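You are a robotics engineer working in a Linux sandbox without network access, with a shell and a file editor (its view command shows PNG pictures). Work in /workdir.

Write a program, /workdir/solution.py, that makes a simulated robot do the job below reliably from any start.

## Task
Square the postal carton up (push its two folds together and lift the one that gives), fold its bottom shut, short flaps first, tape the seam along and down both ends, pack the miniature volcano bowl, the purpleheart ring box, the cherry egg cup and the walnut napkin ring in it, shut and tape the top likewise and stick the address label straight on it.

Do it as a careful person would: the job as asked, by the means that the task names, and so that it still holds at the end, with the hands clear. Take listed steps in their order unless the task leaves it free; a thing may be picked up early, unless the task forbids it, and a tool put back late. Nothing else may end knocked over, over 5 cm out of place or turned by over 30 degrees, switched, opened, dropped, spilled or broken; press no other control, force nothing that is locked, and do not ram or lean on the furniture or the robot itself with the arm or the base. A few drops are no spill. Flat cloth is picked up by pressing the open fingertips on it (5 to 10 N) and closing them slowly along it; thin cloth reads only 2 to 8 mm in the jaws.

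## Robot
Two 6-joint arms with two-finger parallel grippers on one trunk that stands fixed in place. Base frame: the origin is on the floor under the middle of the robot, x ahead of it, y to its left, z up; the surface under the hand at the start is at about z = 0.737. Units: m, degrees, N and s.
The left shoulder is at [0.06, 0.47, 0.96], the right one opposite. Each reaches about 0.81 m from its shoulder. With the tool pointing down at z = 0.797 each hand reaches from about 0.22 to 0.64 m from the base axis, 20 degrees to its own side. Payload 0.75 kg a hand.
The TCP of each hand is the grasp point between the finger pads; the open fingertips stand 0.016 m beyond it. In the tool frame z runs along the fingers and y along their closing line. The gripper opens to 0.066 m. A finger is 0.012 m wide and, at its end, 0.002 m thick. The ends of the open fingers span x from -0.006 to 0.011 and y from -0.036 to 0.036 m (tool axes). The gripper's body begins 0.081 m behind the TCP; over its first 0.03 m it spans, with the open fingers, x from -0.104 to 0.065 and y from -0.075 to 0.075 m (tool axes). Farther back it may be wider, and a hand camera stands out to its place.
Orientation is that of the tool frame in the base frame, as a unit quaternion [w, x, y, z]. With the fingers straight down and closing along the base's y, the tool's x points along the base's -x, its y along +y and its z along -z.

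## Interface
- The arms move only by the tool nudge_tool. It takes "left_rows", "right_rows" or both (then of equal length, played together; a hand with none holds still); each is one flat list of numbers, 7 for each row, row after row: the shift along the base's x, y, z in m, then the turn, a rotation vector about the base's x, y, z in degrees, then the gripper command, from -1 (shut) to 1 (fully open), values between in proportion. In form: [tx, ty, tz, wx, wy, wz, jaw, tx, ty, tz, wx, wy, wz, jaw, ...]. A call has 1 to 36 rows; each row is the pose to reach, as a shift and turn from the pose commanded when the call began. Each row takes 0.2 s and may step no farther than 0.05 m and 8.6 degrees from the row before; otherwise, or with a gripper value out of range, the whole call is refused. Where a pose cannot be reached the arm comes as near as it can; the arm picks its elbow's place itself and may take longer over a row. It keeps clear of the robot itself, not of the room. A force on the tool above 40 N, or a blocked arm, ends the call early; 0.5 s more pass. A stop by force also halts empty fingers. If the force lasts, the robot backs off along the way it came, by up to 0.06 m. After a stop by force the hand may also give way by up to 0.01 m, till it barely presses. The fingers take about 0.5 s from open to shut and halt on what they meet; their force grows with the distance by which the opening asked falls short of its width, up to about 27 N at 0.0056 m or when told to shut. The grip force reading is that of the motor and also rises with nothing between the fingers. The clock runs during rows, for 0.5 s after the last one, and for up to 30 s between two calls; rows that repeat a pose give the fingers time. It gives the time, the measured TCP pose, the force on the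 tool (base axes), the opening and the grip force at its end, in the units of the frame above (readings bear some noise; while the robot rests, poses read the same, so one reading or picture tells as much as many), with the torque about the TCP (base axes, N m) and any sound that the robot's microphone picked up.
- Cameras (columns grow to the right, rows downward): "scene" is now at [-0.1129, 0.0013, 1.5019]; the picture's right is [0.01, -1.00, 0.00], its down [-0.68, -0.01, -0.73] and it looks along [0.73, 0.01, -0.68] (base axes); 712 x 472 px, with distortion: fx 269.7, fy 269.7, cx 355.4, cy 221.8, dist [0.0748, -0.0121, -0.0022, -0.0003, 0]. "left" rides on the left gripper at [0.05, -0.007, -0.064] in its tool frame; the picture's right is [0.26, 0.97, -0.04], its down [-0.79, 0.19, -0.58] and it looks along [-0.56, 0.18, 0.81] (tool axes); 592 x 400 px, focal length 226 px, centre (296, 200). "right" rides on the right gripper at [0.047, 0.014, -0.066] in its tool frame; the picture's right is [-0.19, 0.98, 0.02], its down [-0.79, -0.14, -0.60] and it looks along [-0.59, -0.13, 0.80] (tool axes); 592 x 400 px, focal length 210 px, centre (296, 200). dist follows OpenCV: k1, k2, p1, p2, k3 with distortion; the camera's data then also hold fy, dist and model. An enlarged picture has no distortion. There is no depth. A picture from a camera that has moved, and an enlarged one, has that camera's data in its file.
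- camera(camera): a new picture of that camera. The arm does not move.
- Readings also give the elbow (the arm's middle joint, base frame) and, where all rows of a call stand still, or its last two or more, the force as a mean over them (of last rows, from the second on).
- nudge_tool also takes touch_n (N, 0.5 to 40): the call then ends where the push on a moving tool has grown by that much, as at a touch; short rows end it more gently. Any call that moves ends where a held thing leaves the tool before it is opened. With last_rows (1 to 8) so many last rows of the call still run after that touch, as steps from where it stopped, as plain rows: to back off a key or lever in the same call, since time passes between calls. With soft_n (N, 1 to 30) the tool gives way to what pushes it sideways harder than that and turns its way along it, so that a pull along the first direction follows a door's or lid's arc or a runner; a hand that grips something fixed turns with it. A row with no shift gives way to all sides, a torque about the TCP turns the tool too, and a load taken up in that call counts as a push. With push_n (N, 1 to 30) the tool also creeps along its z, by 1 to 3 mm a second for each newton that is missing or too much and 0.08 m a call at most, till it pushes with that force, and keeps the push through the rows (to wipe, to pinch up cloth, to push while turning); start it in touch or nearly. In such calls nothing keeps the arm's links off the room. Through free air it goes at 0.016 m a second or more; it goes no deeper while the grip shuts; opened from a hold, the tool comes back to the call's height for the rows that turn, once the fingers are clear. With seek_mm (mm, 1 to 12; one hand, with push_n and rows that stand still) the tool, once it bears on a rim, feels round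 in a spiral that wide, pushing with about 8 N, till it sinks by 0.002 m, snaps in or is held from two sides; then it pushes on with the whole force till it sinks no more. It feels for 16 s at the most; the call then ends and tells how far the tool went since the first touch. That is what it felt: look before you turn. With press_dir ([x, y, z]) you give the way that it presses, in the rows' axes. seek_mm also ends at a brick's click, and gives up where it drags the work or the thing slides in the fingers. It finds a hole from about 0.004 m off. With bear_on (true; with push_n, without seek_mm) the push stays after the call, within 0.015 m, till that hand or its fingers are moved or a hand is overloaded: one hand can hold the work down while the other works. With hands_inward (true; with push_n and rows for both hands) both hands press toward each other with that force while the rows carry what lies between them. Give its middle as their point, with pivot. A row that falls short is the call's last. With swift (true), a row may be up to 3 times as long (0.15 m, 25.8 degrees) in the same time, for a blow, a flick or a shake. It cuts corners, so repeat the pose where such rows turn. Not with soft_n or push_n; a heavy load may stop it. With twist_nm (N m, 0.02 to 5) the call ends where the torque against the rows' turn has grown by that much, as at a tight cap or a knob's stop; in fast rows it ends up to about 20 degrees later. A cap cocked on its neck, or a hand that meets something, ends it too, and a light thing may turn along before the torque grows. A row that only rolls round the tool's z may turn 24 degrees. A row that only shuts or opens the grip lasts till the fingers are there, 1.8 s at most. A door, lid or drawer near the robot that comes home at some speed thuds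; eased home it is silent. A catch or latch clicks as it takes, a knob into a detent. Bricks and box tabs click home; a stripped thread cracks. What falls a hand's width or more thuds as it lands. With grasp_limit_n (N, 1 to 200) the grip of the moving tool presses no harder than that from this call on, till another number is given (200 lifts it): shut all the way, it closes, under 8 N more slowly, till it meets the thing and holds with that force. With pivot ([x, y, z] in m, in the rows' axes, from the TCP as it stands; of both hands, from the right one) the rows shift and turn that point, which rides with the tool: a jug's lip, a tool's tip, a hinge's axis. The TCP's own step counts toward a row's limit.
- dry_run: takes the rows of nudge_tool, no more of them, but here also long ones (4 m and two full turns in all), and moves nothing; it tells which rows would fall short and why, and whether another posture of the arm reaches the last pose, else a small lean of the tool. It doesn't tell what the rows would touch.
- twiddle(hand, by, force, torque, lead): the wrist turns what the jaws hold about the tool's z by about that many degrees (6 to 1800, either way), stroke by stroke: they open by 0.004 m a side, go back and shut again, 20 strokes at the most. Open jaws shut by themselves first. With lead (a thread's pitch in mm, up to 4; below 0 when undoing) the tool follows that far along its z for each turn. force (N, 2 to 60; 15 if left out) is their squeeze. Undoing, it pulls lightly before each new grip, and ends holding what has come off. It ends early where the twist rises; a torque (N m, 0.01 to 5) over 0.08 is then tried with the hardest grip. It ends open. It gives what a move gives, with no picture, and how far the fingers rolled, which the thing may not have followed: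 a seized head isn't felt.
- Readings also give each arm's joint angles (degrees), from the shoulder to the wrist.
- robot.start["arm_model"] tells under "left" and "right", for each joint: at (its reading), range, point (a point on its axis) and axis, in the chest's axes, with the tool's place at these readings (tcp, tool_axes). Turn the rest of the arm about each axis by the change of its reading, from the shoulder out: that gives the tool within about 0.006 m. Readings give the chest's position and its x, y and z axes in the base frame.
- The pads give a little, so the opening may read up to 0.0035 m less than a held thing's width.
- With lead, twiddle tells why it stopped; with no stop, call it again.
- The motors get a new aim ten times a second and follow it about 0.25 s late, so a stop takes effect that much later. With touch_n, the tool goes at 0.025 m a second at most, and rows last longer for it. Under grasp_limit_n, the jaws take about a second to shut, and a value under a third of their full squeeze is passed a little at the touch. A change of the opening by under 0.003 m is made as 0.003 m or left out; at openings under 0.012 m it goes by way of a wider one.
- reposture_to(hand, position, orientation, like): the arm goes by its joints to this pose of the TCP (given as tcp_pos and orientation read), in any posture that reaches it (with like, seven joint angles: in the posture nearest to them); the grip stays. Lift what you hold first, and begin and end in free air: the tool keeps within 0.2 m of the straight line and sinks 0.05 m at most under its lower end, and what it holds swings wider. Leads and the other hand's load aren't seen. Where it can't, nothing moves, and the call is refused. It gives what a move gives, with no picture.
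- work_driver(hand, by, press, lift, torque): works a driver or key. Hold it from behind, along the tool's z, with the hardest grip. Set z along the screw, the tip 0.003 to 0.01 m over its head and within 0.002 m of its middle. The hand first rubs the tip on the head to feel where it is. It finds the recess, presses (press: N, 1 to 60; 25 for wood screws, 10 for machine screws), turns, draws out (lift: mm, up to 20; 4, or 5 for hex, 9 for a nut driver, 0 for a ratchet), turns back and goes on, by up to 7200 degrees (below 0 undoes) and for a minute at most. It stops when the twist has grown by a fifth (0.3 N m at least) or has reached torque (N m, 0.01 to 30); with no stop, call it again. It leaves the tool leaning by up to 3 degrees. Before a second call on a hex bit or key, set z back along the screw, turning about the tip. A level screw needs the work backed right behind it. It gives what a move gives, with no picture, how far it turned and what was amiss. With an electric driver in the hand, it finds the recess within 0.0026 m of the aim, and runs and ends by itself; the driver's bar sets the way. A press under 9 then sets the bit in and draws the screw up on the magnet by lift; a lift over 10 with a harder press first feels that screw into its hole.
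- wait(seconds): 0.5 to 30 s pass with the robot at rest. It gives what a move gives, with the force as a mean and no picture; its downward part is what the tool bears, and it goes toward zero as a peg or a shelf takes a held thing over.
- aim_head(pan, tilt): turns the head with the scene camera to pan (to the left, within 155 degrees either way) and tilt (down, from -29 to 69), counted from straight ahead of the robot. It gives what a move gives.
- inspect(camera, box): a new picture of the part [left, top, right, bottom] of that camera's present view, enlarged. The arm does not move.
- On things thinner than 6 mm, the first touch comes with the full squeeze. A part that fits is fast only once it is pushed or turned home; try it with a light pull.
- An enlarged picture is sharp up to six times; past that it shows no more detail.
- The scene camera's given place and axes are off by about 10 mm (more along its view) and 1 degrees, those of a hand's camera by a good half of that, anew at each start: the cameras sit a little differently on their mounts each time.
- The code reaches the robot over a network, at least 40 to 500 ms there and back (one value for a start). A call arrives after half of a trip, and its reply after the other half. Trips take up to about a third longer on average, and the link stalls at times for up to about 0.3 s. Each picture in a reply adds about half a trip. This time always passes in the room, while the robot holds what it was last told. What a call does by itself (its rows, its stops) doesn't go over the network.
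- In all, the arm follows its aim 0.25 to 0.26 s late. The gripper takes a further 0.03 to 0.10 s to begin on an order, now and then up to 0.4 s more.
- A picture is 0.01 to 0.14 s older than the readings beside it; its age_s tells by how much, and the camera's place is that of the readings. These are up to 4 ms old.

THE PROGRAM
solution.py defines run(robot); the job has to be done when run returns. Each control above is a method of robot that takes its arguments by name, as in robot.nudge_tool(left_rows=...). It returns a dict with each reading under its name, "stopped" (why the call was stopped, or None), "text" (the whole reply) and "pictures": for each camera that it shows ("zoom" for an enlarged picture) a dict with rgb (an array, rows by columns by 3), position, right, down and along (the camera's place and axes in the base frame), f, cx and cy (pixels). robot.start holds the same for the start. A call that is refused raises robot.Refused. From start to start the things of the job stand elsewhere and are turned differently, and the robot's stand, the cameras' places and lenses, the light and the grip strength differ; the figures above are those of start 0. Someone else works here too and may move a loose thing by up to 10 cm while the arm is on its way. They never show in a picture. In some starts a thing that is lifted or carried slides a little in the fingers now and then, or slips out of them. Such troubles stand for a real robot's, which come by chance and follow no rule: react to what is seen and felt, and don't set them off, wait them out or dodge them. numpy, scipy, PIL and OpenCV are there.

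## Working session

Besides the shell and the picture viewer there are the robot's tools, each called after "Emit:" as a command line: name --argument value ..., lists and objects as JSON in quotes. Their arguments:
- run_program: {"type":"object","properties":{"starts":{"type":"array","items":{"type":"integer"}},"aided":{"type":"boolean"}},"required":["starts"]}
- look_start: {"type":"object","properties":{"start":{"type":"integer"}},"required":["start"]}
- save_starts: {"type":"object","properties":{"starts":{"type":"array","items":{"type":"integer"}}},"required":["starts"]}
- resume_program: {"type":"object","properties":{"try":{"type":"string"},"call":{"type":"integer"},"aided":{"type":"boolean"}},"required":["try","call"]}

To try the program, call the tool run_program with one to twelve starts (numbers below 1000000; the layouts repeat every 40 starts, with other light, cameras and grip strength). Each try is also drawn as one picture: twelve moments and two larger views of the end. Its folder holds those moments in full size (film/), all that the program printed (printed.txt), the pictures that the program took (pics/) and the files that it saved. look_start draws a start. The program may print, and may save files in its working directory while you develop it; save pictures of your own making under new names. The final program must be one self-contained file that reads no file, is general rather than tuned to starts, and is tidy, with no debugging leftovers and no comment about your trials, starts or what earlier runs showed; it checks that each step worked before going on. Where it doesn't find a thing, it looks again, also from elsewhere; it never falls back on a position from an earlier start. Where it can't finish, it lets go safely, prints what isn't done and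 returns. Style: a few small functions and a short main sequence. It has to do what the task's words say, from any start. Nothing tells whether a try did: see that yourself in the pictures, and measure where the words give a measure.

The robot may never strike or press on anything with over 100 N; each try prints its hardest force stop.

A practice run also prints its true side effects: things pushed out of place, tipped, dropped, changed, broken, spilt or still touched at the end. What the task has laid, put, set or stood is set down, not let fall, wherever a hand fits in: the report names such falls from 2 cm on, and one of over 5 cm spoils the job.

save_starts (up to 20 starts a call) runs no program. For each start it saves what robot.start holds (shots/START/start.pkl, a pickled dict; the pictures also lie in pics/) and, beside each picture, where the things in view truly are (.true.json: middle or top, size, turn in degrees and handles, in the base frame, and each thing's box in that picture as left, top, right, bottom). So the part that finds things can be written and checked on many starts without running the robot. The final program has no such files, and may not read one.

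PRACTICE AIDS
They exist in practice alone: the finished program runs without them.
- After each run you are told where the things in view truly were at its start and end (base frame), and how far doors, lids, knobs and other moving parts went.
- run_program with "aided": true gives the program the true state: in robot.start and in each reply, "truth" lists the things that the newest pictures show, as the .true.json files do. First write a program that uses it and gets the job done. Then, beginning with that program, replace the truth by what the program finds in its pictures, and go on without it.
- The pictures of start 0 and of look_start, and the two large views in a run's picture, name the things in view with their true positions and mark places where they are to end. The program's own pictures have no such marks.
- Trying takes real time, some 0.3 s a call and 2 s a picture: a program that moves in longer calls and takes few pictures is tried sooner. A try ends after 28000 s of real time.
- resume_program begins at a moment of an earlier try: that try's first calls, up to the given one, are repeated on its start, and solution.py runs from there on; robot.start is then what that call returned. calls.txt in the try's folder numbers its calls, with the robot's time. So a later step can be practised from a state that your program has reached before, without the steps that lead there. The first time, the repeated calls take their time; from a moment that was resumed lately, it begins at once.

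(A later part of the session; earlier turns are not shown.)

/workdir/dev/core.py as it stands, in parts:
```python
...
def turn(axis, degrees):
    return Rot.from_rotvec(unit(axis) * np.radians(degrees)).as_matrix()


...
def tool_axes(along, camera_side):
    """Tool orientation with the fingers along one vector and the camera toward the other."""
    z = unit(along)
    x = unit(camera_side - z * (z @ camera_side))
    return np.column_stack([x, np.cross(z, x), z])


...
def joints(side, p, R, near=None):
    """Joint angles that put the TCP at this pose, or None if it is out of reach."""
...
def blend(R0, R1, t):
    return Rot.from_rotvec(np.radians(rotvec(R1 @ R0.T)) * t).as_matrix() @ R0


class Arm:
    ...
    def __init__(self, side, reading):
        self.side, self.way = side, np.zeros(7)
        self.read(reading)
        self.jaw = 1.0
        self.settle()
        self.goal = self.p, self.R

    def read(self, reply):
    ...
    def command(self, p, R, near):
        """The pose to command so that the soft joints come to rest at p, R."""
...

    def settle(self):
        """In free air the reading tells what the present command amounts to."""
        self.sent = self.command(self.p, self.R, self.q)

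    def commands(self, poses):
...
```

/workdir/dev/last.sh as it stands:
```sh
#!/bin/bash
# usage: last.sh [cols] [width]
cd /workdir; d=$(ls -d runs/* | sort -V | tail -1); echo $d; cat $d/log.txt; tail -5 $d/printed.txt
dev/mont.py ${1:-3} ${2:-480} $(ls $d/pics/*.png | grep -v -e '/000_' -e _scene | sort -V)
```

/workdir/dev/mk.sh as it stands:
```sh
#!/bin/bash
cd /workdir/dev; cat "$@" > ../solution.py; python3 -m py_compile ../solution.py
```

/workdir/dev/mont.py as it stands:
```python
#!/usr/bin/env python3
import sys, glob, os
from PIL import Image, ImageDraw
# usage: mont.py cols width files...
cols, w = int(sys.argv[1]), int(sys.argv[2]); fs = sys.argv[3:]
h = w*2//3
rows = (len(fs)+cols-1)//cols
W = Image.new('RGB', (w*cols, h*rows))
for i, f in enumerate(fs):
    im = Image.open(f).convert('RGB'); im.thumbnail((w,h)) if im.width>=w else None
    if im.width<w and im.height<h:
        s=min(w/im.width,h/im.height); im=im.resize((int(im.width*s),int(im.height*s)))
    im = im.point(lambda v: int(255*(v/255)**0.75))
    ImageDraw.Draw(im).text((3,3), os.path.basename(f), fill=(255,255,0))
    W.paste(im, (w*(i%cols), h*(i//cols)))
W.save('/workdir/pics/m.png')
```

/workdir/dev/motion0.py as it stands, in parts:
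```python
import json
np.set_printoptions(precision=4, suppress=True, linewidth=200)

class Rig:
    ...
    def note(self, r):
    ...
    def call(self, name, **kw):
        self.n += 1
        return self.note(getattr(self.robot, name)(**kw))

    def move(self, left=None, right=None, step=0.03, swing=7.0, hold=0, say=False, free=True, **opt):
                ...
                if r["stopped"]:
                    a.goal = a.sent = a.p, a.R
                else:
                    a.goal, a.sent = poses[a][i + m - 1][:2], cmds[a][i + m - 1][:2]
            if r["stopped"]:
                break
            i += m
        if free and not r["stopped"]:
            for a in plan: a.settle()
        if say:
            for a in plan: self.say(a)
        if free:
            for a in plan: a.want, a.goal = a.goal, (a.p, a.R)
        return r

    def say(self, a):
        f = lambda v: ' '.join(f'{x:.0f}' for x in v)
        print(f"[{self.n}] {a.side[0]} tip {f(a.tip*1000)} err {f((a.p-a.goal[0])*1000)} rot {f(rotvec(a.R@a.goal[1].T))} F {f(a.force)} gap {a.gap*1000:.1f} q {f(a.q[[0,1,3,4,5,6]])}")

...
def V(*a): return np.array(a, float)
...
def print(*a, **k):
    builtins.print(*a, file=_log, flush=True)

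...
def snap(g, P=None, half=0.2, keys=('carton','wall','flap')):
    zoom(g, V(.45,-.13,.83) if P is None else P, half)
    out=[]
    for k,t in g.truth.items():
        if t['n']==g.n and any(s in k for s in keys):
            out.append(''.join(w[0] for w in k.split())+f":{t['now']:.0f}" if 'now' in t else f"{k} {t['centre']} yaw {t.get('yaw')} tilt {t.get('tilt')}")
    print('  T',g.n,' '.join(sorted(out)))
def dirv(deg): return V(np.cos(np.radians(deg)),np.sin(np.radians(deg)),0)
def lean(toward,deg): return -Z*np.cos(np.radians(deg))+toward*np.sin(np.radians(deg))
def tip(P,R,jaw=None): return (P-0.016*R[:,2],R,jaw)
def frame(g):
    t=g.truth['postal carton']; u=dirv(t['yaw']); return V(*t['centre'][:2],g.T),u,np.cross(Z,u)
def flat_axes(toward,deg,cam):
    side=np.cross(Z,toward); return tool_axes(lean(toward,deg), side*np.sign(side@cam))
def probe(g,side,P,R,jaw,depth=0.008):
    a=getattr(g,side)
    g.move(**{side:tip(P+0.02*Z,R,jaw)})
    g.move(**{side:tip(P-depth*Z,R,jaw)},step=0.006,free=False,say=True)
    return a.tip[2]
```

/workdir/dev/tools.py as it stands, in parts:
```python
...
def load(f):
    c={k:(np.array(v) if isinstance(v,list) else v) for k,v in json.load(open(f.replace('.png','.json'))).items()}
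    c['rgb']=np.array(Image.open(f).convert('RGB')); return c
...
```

```bash
cd /workdir; dev/last.sh 3 450 | cut -c1-140
```

```text
runs/010_start18
[4] l tip 426 48 747 err 0 0 6 rot -0 0 -0 F -1 4 10 gap 0.0 q 41 51 71 26 54 5
[6] r tip 286 -315 743 err -1 -2 1 rot -0 0 0 F -12 -10 20 gap 0.0 q 22 15 150 92 16 -47
[7] l tip 425 49 747 err -1 1 -2 rot 0 0 0 F 3 -3 -3 gap 0.0 q 41 51 71 26 54 6
[7] r tip 286 -315 744 err -1 -2 -2 rot -0 0 -1 F 1 -1 -3 gap 0.0 q 22 15 150 90 16 -44
[8] l tip 429 37 752 err 11 10 3 rot 0 -1 1 F -6 12 7 gap 0.0 q 42 52 68 24 54 9
[8] r tip 291 -303 743 err -5 -13 -3 rot -1 1 -1 F -14 -18 20 gap 0.0 q 25 16 148 84 14 -35
  T 10 bbf:0 btf:0 bw:178 fbf:0 ftf:0 lbf:0 ltf:0 lw:2 postal carton [0.415, -0.075, 0.747] yaw -112.0 tilt 1 rbf:-0
  ! 11 ['stopped in row 3 (right hand): the force on the tool passed its limit at 44 N (the readings are from after the stop); the commanded
[11] l tip 435 41 750 err 0 0 0 rot 0 0 0 F 5 -4 -1 gap 0.0 q 42 52 67 24 54 9
[11] r tip 293 -300 745 err 0 0 0 rot 0 0 0 F -0 1 1 gap 0.0 q 25 16 147 83 14 -33
  T 12 bbf:0 btf:0 bw:178 fbf:0 ftf:0 lbf:0 ltf:0 lw:2 postal carton [0.42, -0.072, 0.746] yaw -112.0 tilt 0 rbf:-0
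[13] l tip 448 42 758 err 35 28 10 rot 0 -2 3 F -0 19 1 gap 0.0 q 41 52 65 23 55 10
[13] r tip 298 -294 745 err -3 -18 -6 rot -2 1 -2 F -10 -17 3 gap 0.0 q 27 16 145 76 14 -24
  T 14 bbf:0 btf:0 bw:178 fbf:0 ftf:0 lbf:0 ltf:0 lw:2 postal carton [0.431, -0.07, 0.751] yaw -114.0 tilt 2 rbf:-0
[15] l tip 450 43 758 err 37 30 9 rot 0 -2 3 F -0 18 1 gap 0.0 q 41 52 65 23 55 10
[15] r tip 299 -292 750 err -2 -16 -8 rot -2 1 -2 F -2 -14 -1 gap 0.0 q 27 15 145 73 14 -20
  T 16 bbf:0 btf:0 bw:178 fbf:0 ftf:0 lbf:0 ltf:0 lw:2 postal carton [0.433, -0.069, 0.753] yaw -114.0 tilt 1 rbf:-0
  T 19 bbf:0 btf:0 bw:178 fbf:0 ftf:0 lbf:0 ltf:0 lw:2 postal carton [0.414, -0.075, 0.746] yaw -111.0 tilt 0 rbf:0
[22] l tip 282 -17 744 err 2 1 3 rot 0 -0 0 F -2 5 9 gap 65.0 q 70 45 82 -18 44 61
[23] l tip 280 -16 748 err 0 2 -5 rot 1 0 0 F 2 -7 -4 gap 65.8 q 70 44 82 -17 45 60
[24] l tip 303 -29 754 err 0 -2 4 rot -1 -0 0 F -3 6 2 gap 65.8 q 69 46 77 -16 46 58
[26] l tip 307 -36 753 err 4 -9 16 rot -2 -1 -0 F -5 8 15 gap 65.3 q 69 47 75 -17 46 58
  T 27 bbf:0 btf:0 bw:178 fbf:-0 ftf:0 lbf:1 ltf:0 lw:2 postal carton [0.417, -0.082, 0.746] yaw -111.0 tilt 0
[28] r tip 330 -324 746 err 2 -7 0 rot -0 -0 -1 F -4 -8 3 gap 0.0 q 17 17 143 72 17 -30
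[29] r tip 332 -321 781 err 3 -8 -2 rot -1 -0 -1 F 2 -5 -4 gap 0.0 q 14 10 144 70 23 -30
[29] l tip 307 -36 753 err 4 -9 17 rot -2 -1 -0 F -5 9 16 gap 65.1 q 69 47 75 -17 46 58
  T 30 bbf:0 btf:0 bw:178 fbf:-0 ftf:0 lbf:1 ltf:0 lw:2 postal carton [0.416, -0.077, 0.783] yaw -109.0 tilt 17
[31] r tip 344 -275 846 err 2 1 1 rot -0 -1 0 F -0 -1 -3 gap 0.0 q 16 2 143 77 32 -31
[31] l tip 310 -31 744 err 7 -4 8 rot -1 -1 0 F -1 2 12 gap 66.0 q 68 48 75 -17 46 58
  T 32 bbf:0 btf:1 bw:178 fbf:0 ftf:-0 lbf:-0 ltf:0 lw:2 postal carton [0.444, -0.046, 0.746] yaw -109.0 tilt 0 rbf:0
```

View /workdir/pics/m.png

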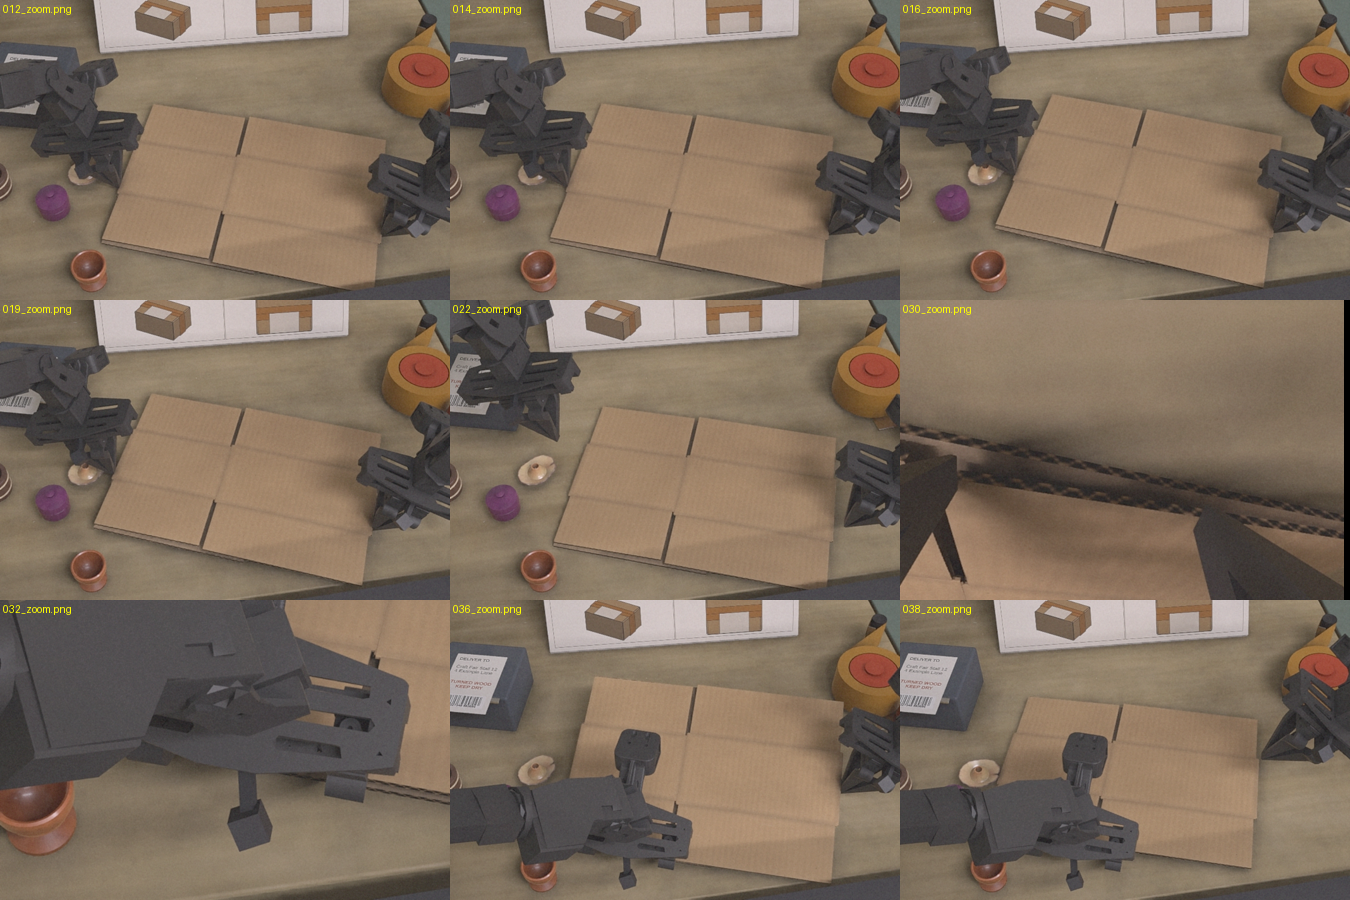

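```bash
cd /workdir/dev
python3 - <<'EOF'
s=open('core.py').read()
s=s.replace('''    def settle(self):
        """In free air the reading tells what the present command amounts to."""
        self.sent = self.command(self.p, self.R, self.q)
''','''    def settle(self, share):
        """In free air the reading tells what the present command amounts to."""
        p, R = self.command(self.p, self.R, self.q)
        self.sent = self.sent[0] + share * (p - self.sent[0]), blend(self.sent[1], R, share)
''').replace('        self.settle()\n','        self.sent = self.command(self.p, self.R, self.q)\n')
open('core.py','w').write(s)
m=open('motion0.py').read()
m=m.replace("for a in plan: a.settle()","for a in plan: a.settle(0.5)").replace("""        if free:
            for a in plan: a.want, a.goal = a.goal, (a.p, a.R)
""","")
m=m.replace("""        return self.note(getattr(self.robot, name)(**kw))""","""        r = self.note(getattr(self.robot, name)(**kw))
        pickle.dump((name, kw, {k: v for k, v in r.items() if k != 'pictures'}), _calls); _calls.flush()
        return r""").replace("import json\n","import json, pickle\n_calls = open('calls.pkl', 'wb')\n")
m+='''
def trim(g,*sides,tol=0.0012,tries=4):
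    for _ in range(tries):
        s=[x for x in sides if np.abs(getattr(g,x).p-getattr(g,x).goal[0]).max()>tol]
        if not s: break
        g.move(**{x:(None,) for x in s})
    for x in sides: g.say(getattr(g,x))
'''
open('motion0.py','w').write(m)
EOF
cat > e2.py <<'EOF'
def run(robot):
    g = Rig(robot); g.T=T=g.truth['postal carton']['foot_top_z'][0]
    g.call('aim_head', pan=-10, tilt=52)
    c,u,v=frame(g)
    RL=flat_axes(v,32,Y); RR=tool_axes(lean(-u,20),u)
    b=c+0.105*u-0.04*v
    P=c+0.05*u+0.07*Z
    e=c+0.025*u-0.1255*v
    g.move(left=tip(e-0.015*v+.1*Z,RL,-1),right=tip(b+0.162*u+.1*Z,RR,-1))
    zl=probe(g,'left',e-0.015*v,RL,-1,0.005)-T; zr=probe(g,'right',b+0.162*u,RR,-1,0.002)-T
    g.move(left=tip(e-0.015*v+(zl+.006)*Z,RL),right=tip(b+0.162*u+(zr+.003)*Z,RR),say=True); trim(g,'left','right')
    g.move(left=tip(e+0.009*v+(zl+.006)*Z,RL),say=True,step=0.004)
    g.call('inspect',camera='left',box=[150,80,450,280])
    g.move(left=tip(e+0.009*v+(zl-.008)*Z,RL),say=True,step=0.004,free=False)
    snap(g,e,0.08)
    g.move(right=tip(b+0.148*u+(zr+.003)*Z,RR),say=True,free=False,step=0.005)
    last=0
    for th in (15,45,80):
        W=[]
        for x in np.linspace(last,th,6)[1:]:
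            r=np.interp(x,[0,15,45,90],[.148,.146,.14,.13]); k=np.radians(x)
            W.append(tip(b+r*(np.cos(k)*u+np.sin(k)*Z)+(zr+0.003)*Z+0.006*u*np.sin(k),tool_axes(lean(-u,np.interp(x,[0,45,90],[20,45,60])),u)))
        g.move(right=W,say=True,free=False,step=0.008); g.say(g.left); last=th
        snap(g,P)
EOF
./mk.sh core.py motion0.py e2.py
```

```text
(no output)
```

Emit:
run_program --starts '[8]' --aided true

```text
start 8: the program crashed; ended at 6 s after 4 calls; force stops 0; side effects: none; picture: runs/011_start8/film.png
truly, at the start (base frame, m): postal carton middle [0.426, -0.071, 0.74], turned -60.0 degrees; miniature volcano bowl middle [0.369, 0.163, 0.749], turned -44.0 degrees; postal carton inside top [0.388, -0.093, 0.817], turned -60.0 degrees; purpleheart ring box middle [0.399, 0.245, 0.758], turned -89.0 degrees; cherry egg cup middle [0.306, 0.091, 0.758], turned -13.0 degrees; walnut napkin ring middle [0.281, 0.194, 0.754], turned 80.0 degrees; address label middle [0.526, 0.18, 0.814], turned -66.0 degrees; red hex key middle [0.493, 0.303, 0.796], turned -98.0 degrees; jaw screw middle [0.44, 0.311, 0.773], turned 172.0 degrees; jaw screw middle [0.394, 0.318, 0.773], turned 172.0 degrees; jaw screw middle [0.349, 0.325, 0.773], turned 172.0 degrees; label feeder middle [0.55, 0.191, 0.776], turned -66.0 degrees; screw rack middle [0.394, 0.318, 0.757], turned -98.0 degrees; jaw screw middle [0.303, 0.331, 0.773], turned 172.0 degrees; postal carton left bottom flap middle [0.338, -0.088, 0.747], turned to 0.0 degrees (shut 90.0, open 0.0); postal carton front bottom flap middle [0.35, -0.116, 0.74], turned to 0.0 degrees (shut 90.0, open 0.0)
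truly, at the end (base frame, m): postal carton middle [0.426, -0.071, 0.74], turned -60.0 degrees; miniature volcano bowl middle [0.369, 0.163, 0.749], turned -44.0 degrees; postal carton inside top [0.388, -0.093, 0.817], turned -60.0 degrees; purpleheart ring box middle [0.399, 0.245, 0.758], turned -89.0 degrees; cherry egg cup middle [0.306, 0.091, 0.758], turned -13.0 degrees; walnut napkin ring middle [0.281, 0.194, 0.754], turned 80.0 degrees; address label middle [0.526, 0.18, 0.814], turned -66.0 degrees; postal carton left wall middle [0.411, -0.045, 0.747], turned to 2.0 degrees (shut 90.0, open 0.0); postal carton back bottom flap middle [0.425, -0.245, 0.749], turned to 0.0 degrees (shut 90.0, open 0.0); postal carton left bottom flap middle [0.338, -0.088, 0.747], turned to 0.0 degrees (shut 90.0, open 0.0); postal carton back wall middle [0.502, -0.2, 0.749], turned to 178.0 degrees (shut 90.0, open 0.0); postal carton front bottom flap middle [0.35, -0.116, 0.74], turned to 0.0 degrees (shut 90.0, open 0.0); postal carton left top flap middle [0.484, -0.002, 0.747], turned to 0.0 degrees (shut 90.0, open 0.0); postal carton front top flap middle [0.503, -0.026, 0.74], turned to 0.0 degrees (shut 90.0, open 0.0); postal carton back top flap middle [0.579, -0.155, 0.749], turned to 0.0 degrees (shut 90.0, open 0.0); red tape gun middle [0.559, -0.393, 0.768], turned 4.0 degrees
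truly, parts that move: postal carton left bottom flap turns from 90 (shut) to 0 (open) degrees: 0 at the start, 0 to 0 on the way, 0 at the end; postal carton front bottom flap turns from 90 (shut) to 0 (open) degrees: 0 at the start, 0 to 0 on the way, 0 at the end; postal carton left wall turns from 90 (shut) to 0 (open) degrees: 2 at the start, 2 to 2 on the way, 2 at the end; postal carton back bottom flap turns from 90 (shut) to 0 (open) degrees: 0 at the start, 0 to 0 on the way, 0 at the end; postal carton back wall turns from 90 (shut) to 0 (open) degrees: 178 at the start, 178 to 178 on the way, 178 at the end; postal carton left top flap turns from 90 (shut) to 0 (open) degrees: 0 at the start, 0 to 0 on the way, 0 at the end; postal carton front top flap turns from 90 (shut) to 0 (open) degrees: 0 at the start, 0 to 0 on the way, 0 at the end; postal carton back top flap turns from 90 (shut) to 0 (open) degrees: 0 at the start, 0 to 0 on the way, 0 at the end
Traceback (most recent call last):
  File "solution.py", line 259, in run
    zl=probe(g,'left',e-0.015*v,RL,-1,0.005)-T; zr=probe(g,'right',b+0.162*u,RR,-1,0.002)-T
       ~~~~~^^^^^^^^^^^^^^^^^^^^^^^^^^^^^^^^
  File "solution.py", line 240, in probe
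    g.move(**{side:tip(P+0.02*Z,R,jaw)})
    ~~~~~~^^^^^^^^^^^^^^^^^^^^^^^^^^^^^^
  File "solution.py", line 178, in move
    r = self.call("nudge_tool", **rows, **opt)
  File "solution.py", line 149, in call
    r = self.note(getattr(self.robot, name)(**kw))
                  ~~~~~~~~~~~~~~~~~~~~~~~~~^^^^^^
Refused: row 1 steps farther than a row can; nothing moved
```

```bash
cd /workdir; dev/last.sh 3 450 | cut -c1-140
```

```text
runs/011_start8
  !! limit left -99.0 [ 65.  57.   0.  31. -19.  99.  27.]
  ! 2 ['left hand out of reach, approached as far as the arm can: row 12 (row 12: joint 2 at its end (1 is at the shoulder); short by 0.01 m
  ! 3 ['left hand out of reach, approached as far as the arm can: row 1 (row 1: the arm is stretched; short by 0.023 m and 4.0 degrees)']
  !! limit left -99.0 [ 66.  67.   0.  14. -21. 106.  24.]
           ~~~~~~~~~~~~^^
Refused: row 1 steps farther than a row can; nothing movedTraceback (most recent call last):
    fh = fp.fileno()
         ^^^^^^^^^
AttributeError: '_idat' object has no attribute 'fileno'

During handling of the above exception, another exception occurred:

Traceback (most recent call last):
  File "/workdir/dev/mont.py", line 16, in <module>
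    W.save('/workdir/pics/m.png')
    ~~~~~~^^^^^^^^^^^^^^^^^^^^^^^
ValueError: cannot write empty image
```

View /workdir/pics/m.png

```bash
cd /workdir/dev; sed -i 's/RL=flat_axes(v,32,Y);/RL=turn(v,-22)@flat_axes(v,32,Y); print(RL[:,2]@u);/; s/e=c+0.025\*u/e=c+0.01*u/' e2.py; ./mk.sh core.py motion0.py e2.py; cd /tmp; python3 -c "
exec(open('/workdir/solution.py').read())
c=V(.426,-.071,.739);u=dirv(-60);v=dirv(30);RL=turn(v,-22)@flat_axes(v,32,Y);e=c+.01*u-.14*v
builtins.print(RL[:,2]@u,joints('left',*tip(e,RL)[:2]),joints('left',*tip(e+.1*Z,RL)[:2]))"
```

```text
0.3176844083540087 None None
```

Emit:
run_program --starts '[8]' --aided true

```text
start 8: the program ran to its end; ended at 29 s after 24 calls; force stops 0; side effects: none; picture: runs/012_start8/film.png
truly, at the start (base frame, m): postal carton middle [0.426, -0.071, 0.74], turned -60.0 degrees; miniature volcano bowl middle [0.369, 0.163, 0.749], turned -44.0 degrees; postal carton inside top [0.388, -0.093, 0.817], turned -60.0 degrees; purpleheart ring box middle [0.399, 0.245, 0.758], turned -89.0 degrees; cherry egg cup middle [0.306, 0.091, 0.758], turned -13.0 degrees; walnut napkin ring middle [0.281, 0.194, 0.754], turned 80.0 degrees; address label middle [0.526, 0.18, 0.814], turned -66.0 degrees; red hex key middle [0.493, 0.303, 0.796], turned -98.0 degrees; jaw screw middle [0.44, 0.311, 0.773], turned 172.0 degrees; jaw screw middle [0.394, 0.318, 0.773], turned 172.0 degrees; jaw screw middle [0.349, 0.325, 0.773], turned 172.0 degrees; label feeder middle [0.55, 0.191, 0.776], turned -66.0 degrees; screw rack middle [0.394, 0.318, 0.757], turned -98.0 degrees; jaw screw middle [0.303, 0.331, 0.773], turned 172.0 degrees; postal carton left bottom flap middle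 [0.338, -0.088, 0.747], turned to 0.0 degrees (shut 90.0, open 0.0); postal carton front bottom flap middle [0.35, -0.116, 0.74], turned to 0.0 degrees (shut 90.0, open 0.0)
truly, at the end (base frame, m): postal carton middle [0.426, -0.066, 0.74], turned -61.0 degrees; miniature volcano bowl middle [0.369, 0.163, 0.749], turned -44.0 degrees; postal carton inside top [0.386, -0.087, 0.817], turned -61.0 degrees; purpleheart ring box middle [0.399, 0.245, 0.758], turned -89.0 degrees; cherry egg cup middle [0.306, 0.091, 0.758], turned -13.0 degrees; walnut napkin ring middle [0.281, 0.194, 0.754], turned 80.0 degrees; address label middle [0.526, 0.18, 0.814], turned -66.0 degrees; postal carton left bottom flap middle [0.337, -0.08, 0.747], turned to 0.0 degrees (shut 90.0, open 0.0); postal carton front bottom flap middle [0.348, -0.109, 0.74], turned to 0.0 degrees (shut 90.0, open 0.0); postal carton back wall middle [0.498, -0.197, 0.749], turned to 178.0 degrees (shut 90.0, open 0.0); postal carton back bottom flap middle [0.42, -0.24, 0.749], turned to 0.0 degrees (shut 90.0, open 0.0); postal carton left wall middle [0.411, -0.039, 0.747], turned to 2.0 degrees (shut 90.0, open 0.0); postal carton back top flap middle [0.576, -0.154, 0.749], turned to 0.0 degrees (shut 90.0, open 0.0); postal carton left top flap middle [0.485, 0.002, 0.747], turned to 0.0 degrees (shut 90.0, open 0.0); postal carton front top flap middle [0.503, -0.023, 0.74], turned to 0.0 degrees (shut 90.0, open 0.0); red tape gun middle [0.563, -0.395, 0.768], turned 0.0 degrees
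truly, parts that move: postal carton left bottom flap turns from 90 (shut) to 0 (open) degrees: 0 at the start, 0 to 0 on the way, 0 at the end; postal carton front bottom flap turns from 90 (shut) to 0 (open) degrees: 0 at the start, 0 to 0 on the way, 0 at the end; postal carton left wall turns from 90 (shut) to 0 (open) degrees: 2 at the start, 2 to 2 on the way, 2 at the end; postal carton back bottom flap turns from 90 (shut) to 0 (open) degrees: 0 at the start, 0 to 0 on the way, 0 at the end; postal carton back wall turns from 90 (shut) to 0 (open) degrees: 178 at the start, 178 to 178 on the way, 178 at the end; postal carton back top flap turns from 90 (shut) to 0 (open) degrees: 0 at the start, 0 to 0 on the way, 0 at the end; postal carton left top flap turns from 90 (shut) to 0 (open) degrees: 0 at the start, 0 to 0 on the way, 0 at the end; postal carton front top flap turns from 90 (shut) to 0 (open) degrees: 0 at the start, 0 to 0 on the way, 0 at the end
```

```bash
cd /workdir; dev/last.sh 3 450 | cut -c1-140
```

```text
runs/012_start8
0.3176844083540086
  !! limit left -99.0 [ 76.  66.   0.  22. -34.  85.  30.]
  ! 2 ['left hand out of reach, approached as far as the arm can: row 17 (row 17: joint 2 at its end (1 is at the shoulder); short by 0.022 
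  ! 3 ['left hand out of reach, approached as far as the arm can: row 1 (row 1: joint 2 at its end (1 is at the shoulder); short by 0.021 m 
  !! limit left -99.0 [ 77.  71.   0.  15. -34.  88.  28.]
  ! 4 ['left hand out of reach, approached as far as the arm can: row 1 (row 1: joint 2 at its end (1 is at the shoulder); short by 0.025 m 
  !! limit left -99.0 [ 77.  72.   0.  18. -35.  84.  29.]
  ! 5 ['left hand out of reach, approached as far as the arm can: row 1 (row 1: joint 2 at its end (1 is at the shoulder); short by 0.034 m 
[5] l tip 317 -115 814 err 8 35 80 rot -0 3 3 F 3 -8 -2 gap 0.0 q 77 72 20 -35 82 30
[7] r tip 528 -317 745 err 3 5 8 rot 1 -0 0 F -8 -0 13 gap 0.0 q 10 48 76 21 64 -121
  !! limit left -99.0 [ 77.  72.   0.  20. -35.  82.  30.]
  ! 8 ['left hand out of reach, approached as far as the arm can: row 1 (row 1: joint 2 at its end (1 is at the shoulder); short by 0.009 m 
[8] l tip 318 -115 835 err 9 34 15 rot -1 3 3 F 0 -2 -1 gap 0.0 q 77 72 15 -35 86 28
[8] r tip 528 -317 745 err 3 5 -3 rot 0 -1 0 F 5 3 0 gap 0.0 q 10 48 76 21 64 -121
  !! limit left -99.0 [ 77.  72.   0.  15. -35.  86.  28.]
  ! 9 ['left hand out of reach, approached as far as the arm can: row 1 (row 1: joint 2 at its end (1 is at the shoulder); short by 0.017 m 
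  !! limit left -99.0 [ 78.  72.   0.  17. -35.  85.  27.]
  ! 10 ['left hand out of reach, approached as far as the arm can: row 1 (row 1: joint 2 at its end (1 is at the shoulder); short by 0.018 m
  !! limit left -99.0 [ 78.  72.   0.  16. -35.  85.  28.]
  ! 11 ['left hand out of reach, approached as far as the arm can: row 1 (row 1: joint 2 at its end (1 is at the shoulder); short by 0.018 m
  !! limit left -99.0 [ 78.  72.   0.  15. -35.  85.  27.]
  ! 12 ['left hand out of reach, approached as far as the arm can: row 1 (row 1: joint 2 at its end (1 is at the shoulder); short by 0.016 m
[12] l tip 315 -119 825 err 6 31 5 rot -0 2 2 F 1 -8 -3 gap 0.0 q 78 72 18 -36 84 28
[12] r tip 525 -322 748 err 1 0 -0 rot -0 -0 0 F 7 2 1 gap 0.0 q 10 47 77 21 64 -121
  !! limit left -99.0 [ 78.  72.   0.  18. -36.  84.  28.]
  ! 13 ['left hand out of reach, approached as far as the arm can: row 1 (row 1: joint 2 at its end (1 is at the shoulder); short by 0.012 m
[13] l tip 315 -122 836 err -15 16 16 rot -1 2 2 F -1 4 1 gap 0.0 q 78 72 16 -36 84 28
  !! limit left -99.0 [ 78.  72.   0.  16. -36.  84.  28.]
  ! 15 ['left hand out of reach, approached as far as the arm can: row 1 (row 1: joint 2 at its end (1 is at the shoulder); short by 0.014 m
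[15] l tip 315 -123 836 err -15 15 31 rot -2 2 2 F 0 -1 -0 gap 0.0 q 78 72 16 -36 84 28
  T 17 bbf:0 btf:0 bw:178 fbf:0 ftf:0 lbf:0 ltf:0 lw:2 postal carton [0.426, -0.071, 0.74] yaw -60.0 tilt 0
[18] r tip 516 -314 742 err -2 -4 -6 rot -0 1 -0 F 7 -0 -3 gap 0.0 q 11 47 79 21 63 -120
[19] r tip 514 -307 780 err -1 -2 -6 rot -0 1 -0 F 1 1 -2 gap 0.0 q 8 46 76 28 72 -123
[19] l tip 316 -123 836 err -14 15 31 rot -2 1 2 F -1 -1 1 gap 0.0 q 78 72 16 -36 84 28
  T 20 bbf:0 btf:0 bw:178 fbf:0 ftf:0 lbf:0 ltf:0 lw:2 postal carton [0.426, -0.066, 0.74] yaw -61.0 tilt 0
[21] r tip 496 -274 842 err 0 -3 -5 rot -0 0 -0 F 7 1 -2 gap 0.0 q 7 44 74 41 85 -125
[21] l tip 316 -123 836 err -14 15 31 rot -2 1 2 F 2 -1 0 gap 0.0 q 78 72 16 -36 84 28
  T 22 bbf:0 btf:0 bw:178 fbf:0 ftf:0 lbf:0 ltf:0 lw:2 postal carton [0.426, -0.066, 0.74] yaw -61.0 tilt 0
[23] r tip 456 -211 872 err -2 -4 -7 rot -0 1 -0 F 7 1 -2 gap 0.0 q 12 41 80 53 86 -125
[23] l tip 316 -123 836 err -14 15 31 rot -2 1 2 F 1 0 0 gap 0.0 q 78 72 16 -36 84 28
  T 24 bbf:0 btf:0 bw:178 fbf:0 ftf:0 lbf:0 ltf:0 lw:2 postal carton [0.426, -0.066, 0.74] yaw -61.0 tilt 0
```

View /workdir/pics/m.png

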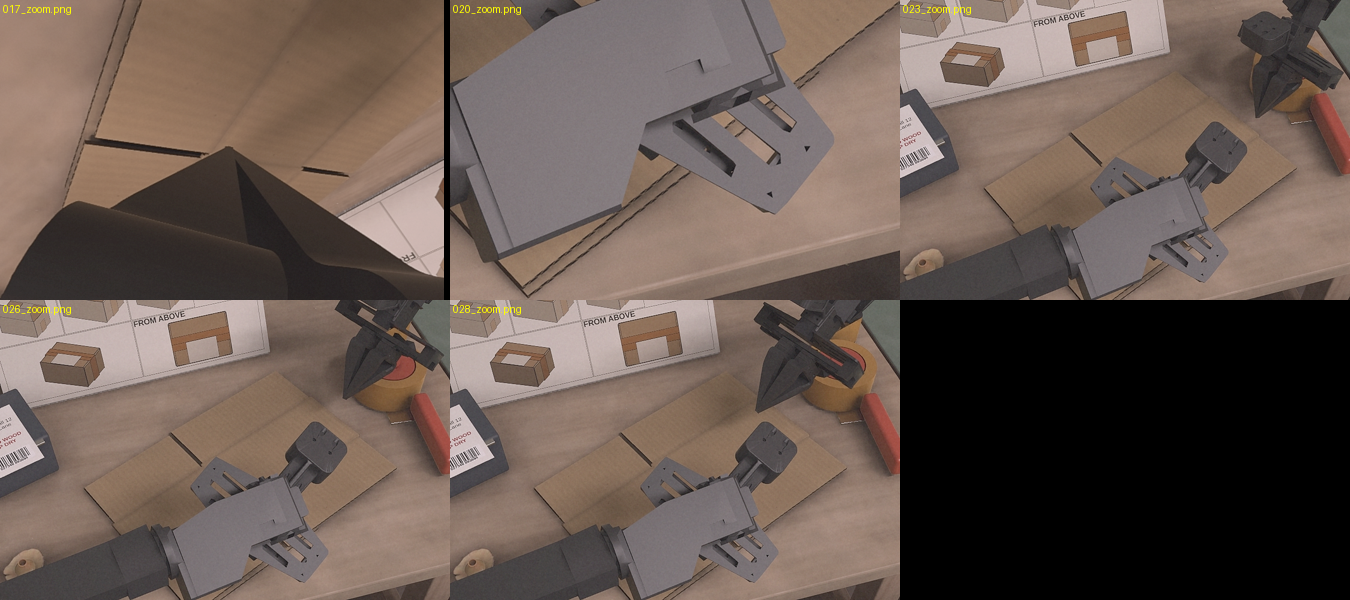

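```bash
cd /workdir/dev
cat > mock.py <<'EOF'
import sys,os,pickle,json,glob,numpy as np
os.chdir('/tmp'); S={}; exec(open('/workdir/solution.py').read(),S)
s=sys.argv[1]
class Refused(Exception): pass
class Mock:
    Refused=Refused
    def __init__(m):
        if len(sys.argv)>2:
            f=open(f'/workdir/runs/{s}/calls.pkl','rb'); tr={}
            for i in range(int(sys.argv[2])):
                r=pickle.load(f)[2]
                t=r.get('truth') or []
                for x in (t['things'] if isinstance(t,dict) else t): tr[x['name']]=x
            m.start=dict(r,pictures=pickle.load(open('/workdir/shots/0/start.pkl','rb'))['pictures'],truth=list(tr.values()))
        else:
            m.start=pickle.load(open(f'/workdir/shots/{s}/start.pkl','rb'))
            m.start['truth']=[t for f in glob.glob(f'/workdir/shots/{s}/pics/*.true.json') for t in json.load(open(f))['things']]
            if os.path.exists(f'/workdir/runs/007_start{s}/data.pkl'): m.start['truth']+=list(pickle.load(open(f'/workdir/runs/007_start{s}/data.pkl','rb'))['truth'].values())
        m.r=dict(m.start,text='',stopped=None); m.r['pictures']=dict(m.r['pictures'],zoom=m.r['pictures']['scene'])
    def nudge_tool(m,**k):
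        g=sys._getframe(1).f_locals['self']; L=sys._getframe(2).f_locals
        for a,P in L['poses'].items():
            p,R,j=P[L['i']+L['m']-1]; q=a.q
            for x in P[L['i']:L['i']+L['m']]:
                q2=S['joints'](a.side,x[0],x[1],q); q=q if q2 is None else q2
            m.r.update({a.side+'_tcp_pos':p,a.side+'_orientation':np.roll(S['Rot'].from_matrix(R).as_quat(),1),a.side+'_joint angles':q})
        return dict(m.r)
    def __getattr__(m,n): return lambda **k: dict(m.r)
S['run'](Mock()); os.system("grep -A1 '!!' log.txt | cut -c1-150 | head -20; echo mock done")
EOF
sed -i 's/RL=turn(v,-22)@flat_axes(v,32,Y); print(RL\[:,2\]@u);/RL=flat_axes(v,27,Y);/; s/e=c+0.01\*u/e=c+0.02*u/; s/-0.04\*v//; s/lean(-u,20)/lean(-u,30)/; s/\[20,45,60\]/[30,45,60]/; s/RR,-1/RR,1/g' e2.py; ./mk.sh core.py motion0.py e2.py; python3 mock.py 18
```

```text
mock done
```

Emit:
run_program --starts '[18]' --aided true

```text
start 18: the program ran to its end; ended at 32 s after 23 calls; force stops 1, the hardest at 48 N; side effects: none; picture: runs/013_start18/film.png
truly, at the start (base frame, m): postal carton middle [0.412, -0.072, 0.746], turned -111.0 degrees; miniature volcano bowl middle [0.454, 0.081, 0.755], turned 130.0 degrees; postal carton inside top [0.37, -0.057, 0.822], turned -111.0 degrees; purpleheart ring box middle [0.403, 0.127, 0.764], turned -103.0 degrees; cherry egg cup middle [0.287, 0.081, 0.763], turned 120.0 degrees; walnut napkin ring middle [0.451, 0.211, 0.761], turned -16.0 degrees; address label middle [0.581, 0.16, 0.819], turned -106.0 degrees; postal carton back bottom flap middle [0.276, -0.181, 0.755], turned to 0.0 degrees (shut 90.0, open 0.0); postal carton back wall middle [0.359, -0.213, 0.755], turned to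 178.0 degrees (shut 90.0, open 0.0); postal carton front bottom flap middle [0.329, -0.041, 0.746], turned to 0.0 degrees (shut 90.0, open 0.0); postal carton left bottom flap middle [0.343, -0.014, 0.752], turned to 0.0 degrees (shut 90.0, open 0.0); postal carton left wall middle [0.423, -0.044, 0.752], turned to 2.0 degrees (shut 90.0, open 0.0); jaw screw middle [0.369, 0.294, 0.778], turned -169.0 degrees; postal carton back top flap middle [0.442, -0.244, 0.755], turned to 0.0 degrees (shut 90.0, open 0.0); postal carton front top flap middle [0.495, -0.104, 0.746], turned to 0.0 degrees (shut 90.0, open 0.0); jaw screw middle [0.414, 0.303, 0.778], turned -169.0 degrees
truly, at the end (base frame, m): postal carton middle [0.414, -0.067, 0.746], turned -111.0 degrees; miniature volcano bowl middle [0.454, 0.081, 0.755], turned 130.0 degrees; postal carton inside top [0.372, -0.051, 0.822], turned -111.0 degrees; purpleheart ring box middle [0.403, 0.127, 0.764], turned -103.0 degrees; cherry egg cup middle [0.287, 0.081, 0.763], turned 120.0 degrees; walnut napkin ring middle [0.451, 0.211, 0.761], turned -16.0 degrees; address label middle [0.581, 0.16, 0.819], turned -106.0 degrees; postal carton front bottom flap middle [0.33, -0.036, 0.746], turned to 0.0 degrees (shut 90.0, open 0.0); postal carton left bottom flap middle [0.345, -0.009, 0.752], turned to 0.0 degrees (shut 90.0, open 0.0); postal carton back bottom flap middle [0.278, -0.176, 0.755], turned to 0.0 degrees (shut 90.0, open 0.0); postal carton back wall middle [0.361, -0.207, 0.755], turned to 178.0 degrees (shut 90.0, open 0.0); postal carton left wall middle [0.424, -0.039, 0.752], turned to 2.0 degrees (shut 90.0, open 0.0); postal carton back top flap middle [0.444, -0.239, 0.755], turned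 to 0.0 degrees (shut 90.0, open 0.0); postal carton front top flap middle [0.497, -0.098, 0.746], turned to 0.0 degrees (shut 90.0, open 0.0); postal carton left top flap middle [0.504, -0.069, 0.752], turned to 0.0 degrees (shut 90.0, open 0.0); red tape gun middle [0.492, -0.449, 0.773], turned 5.0 degrees
truly, parts that move: postal carton back bottom flap turns from 90 (shut) to 0 (open) degrees: 0 at the start, 0 to 0 on the way, 0 at the end; postal carton back wall turns from 90 (shut) to 0 (open) degrees: 178 at the start, 178 to 178 on the way, 178 at the end; postal carton front bottom flap turns from 90 (shut) to 0 (open) degrees: 0 at the start, 0 to 0 on the way, 0 at the end; postal carton left bottom flap turns from 90 (shut) to 0 (open) degrees: 0 at the start, 0 to 0 on the way, 0 at the end; postal carton left wall turns from 90 (shut) to 0 (open) degrees: 2 at the start, 2 to 2 on the way, 2 at the end; postal carton back top flap turns from 90 (shut) to 0 (open) degrees: 0 at the start, 0 to 0 on the way, 0 at the end; postal carton front top flap turns from 90 (shut) to 0 (open) degrees: 0 at the start, 0 to 0 on the way, 0 at the end; postal carton left top flap turns from 90 (shut) to 0 (open) degrees: 0 at the start, 0 to 0 on the way, 0 at the end
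```

```bash
cd /workdir; dev/last.sh 3 450 | cut -c1-140
```

```text
runs/013_start18
  ! 3 ["left hand out of reach, approached as far as the arm can: row 3 (row 3: the arm would meet the robot's body; short by 0.024 m and 0.
  ! 4 ["left hand out of reach, approached as far as the arm can: row 1 (row 1: the arm would meet the robot's body; short by 0.017 m and 0.
[4] l tip 273 -40 786 err -1 0 47 rot 0 0 -0 F 0 -0 2 gap 0.0 q 76 41 83 -32 44 -15
  ! 6 ['stopped in row 4 (right hand): the force on the tool passed its limit at 48 N (the readings are from after the stop); the commanded 
[6] r tip 315 -322 748 err 0 0 0 rot 0 0 0 F -1 -2 3 gap 66.0 q 12 19 148 99 26 -154
[7] l tip 272 -39 838 err -2 2 47 rot 1 0 -0 F 0 -1 -4 gap 0.0 q 76 36 82 -28 50 -20
[7] r tip 318 -322 754 err 2 -0 4 rot 0 -0 -0 F -2 -1 -4 gap 66.0 q 12 17 148 96 25 -149
[11] l tip 273 -40 796 err -1 0 4 rot -0 0 0 F -0 1 1 gap 0.0 q 76 40 83 -31 45 -15
[11] r tip 316 -321 752 err -0 1 1 rot -0 -0 0 F -3 -1 1 gap 66.0 q 13 17 148 95 24 -149
[12] l tip 300 -43 780 err 4 6 -12 rot 2 1 1 F -2 7 2 gap 0.0 q 73 44 78 -30 46 -19
[14] l tip 302 -45 774 err 6 4 -4 rot 0 -0 1 F 0 -0 2 gap 0.0 q 73 45 78 -32 44 -17
  T 16 bbf:0 btf:0 bw:178 fbf:0 ftf:0 lbf:0 ltf:0 lw:2 postal carton [0.412, -0.072, 0.746] yaw -111.0 tilt 0
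[17] r tip 319 -310 748 err -2 -2 -3 rot -0 0 -0 F -3 -2 2 gap 66.0 q 15 19 146 98 24 -149
[18] r tip 320 -304 784 err -3 -1 -5 rot -0 1 0 F 3 2 -3 gap 66.0 q 13 12 148 90 28 -141
[18] l tip 302 -45 774 err 6 4 -4 rot 0 -0 1 F 0 -1 2 gap 0.0 q 73 45 78 -32 44 -17
  T 19 bbf:0 btf:0 bw:178 fbf:0 ftf:0 lbf:0 ltf:0 lw:2 postal carton [0.414, -0.067, 0.746] yaw -111.0 tilt 0
[20] r tip 334 -267 846 err -4 -1 -4 rot -0 1 0 F -0 -2 -3 gap 66.0 q 15 3 146 88 35 -132
[20] l tip 302 -45 774 err 6 4 -4 rot 0 -0 1 F 1 -1 1 gap 0.0 q 73 45 78 -32 44 -17
  T 21 bbf:0 btf:0 bw:178 fbf:0 ftf:0 lbf:0 ltf:0 lw:2 postal carton [0.414, -0.067, 0.746] yaw -111.0 tilt 0
[22] r tip 362 -198 878 err -2 -1 -3 rot -0 0 0 F -3 -2 2 gap 66.0 q 24 7 140 107 39 -141
[22] l tip 302 -45 774 err 6 4 -4 rot 0 -0 1 F 1 -1 3 gap 0.0 q 73 45 78 -32 44 -17
  T 23 bbf:0 btf:0 bw:178 fbf:0 ftf:0 lbf:0 ltf:0 lw:2 postal carton [0.414, -0.067, 0.746] yaw -111.0 tilt 0
```

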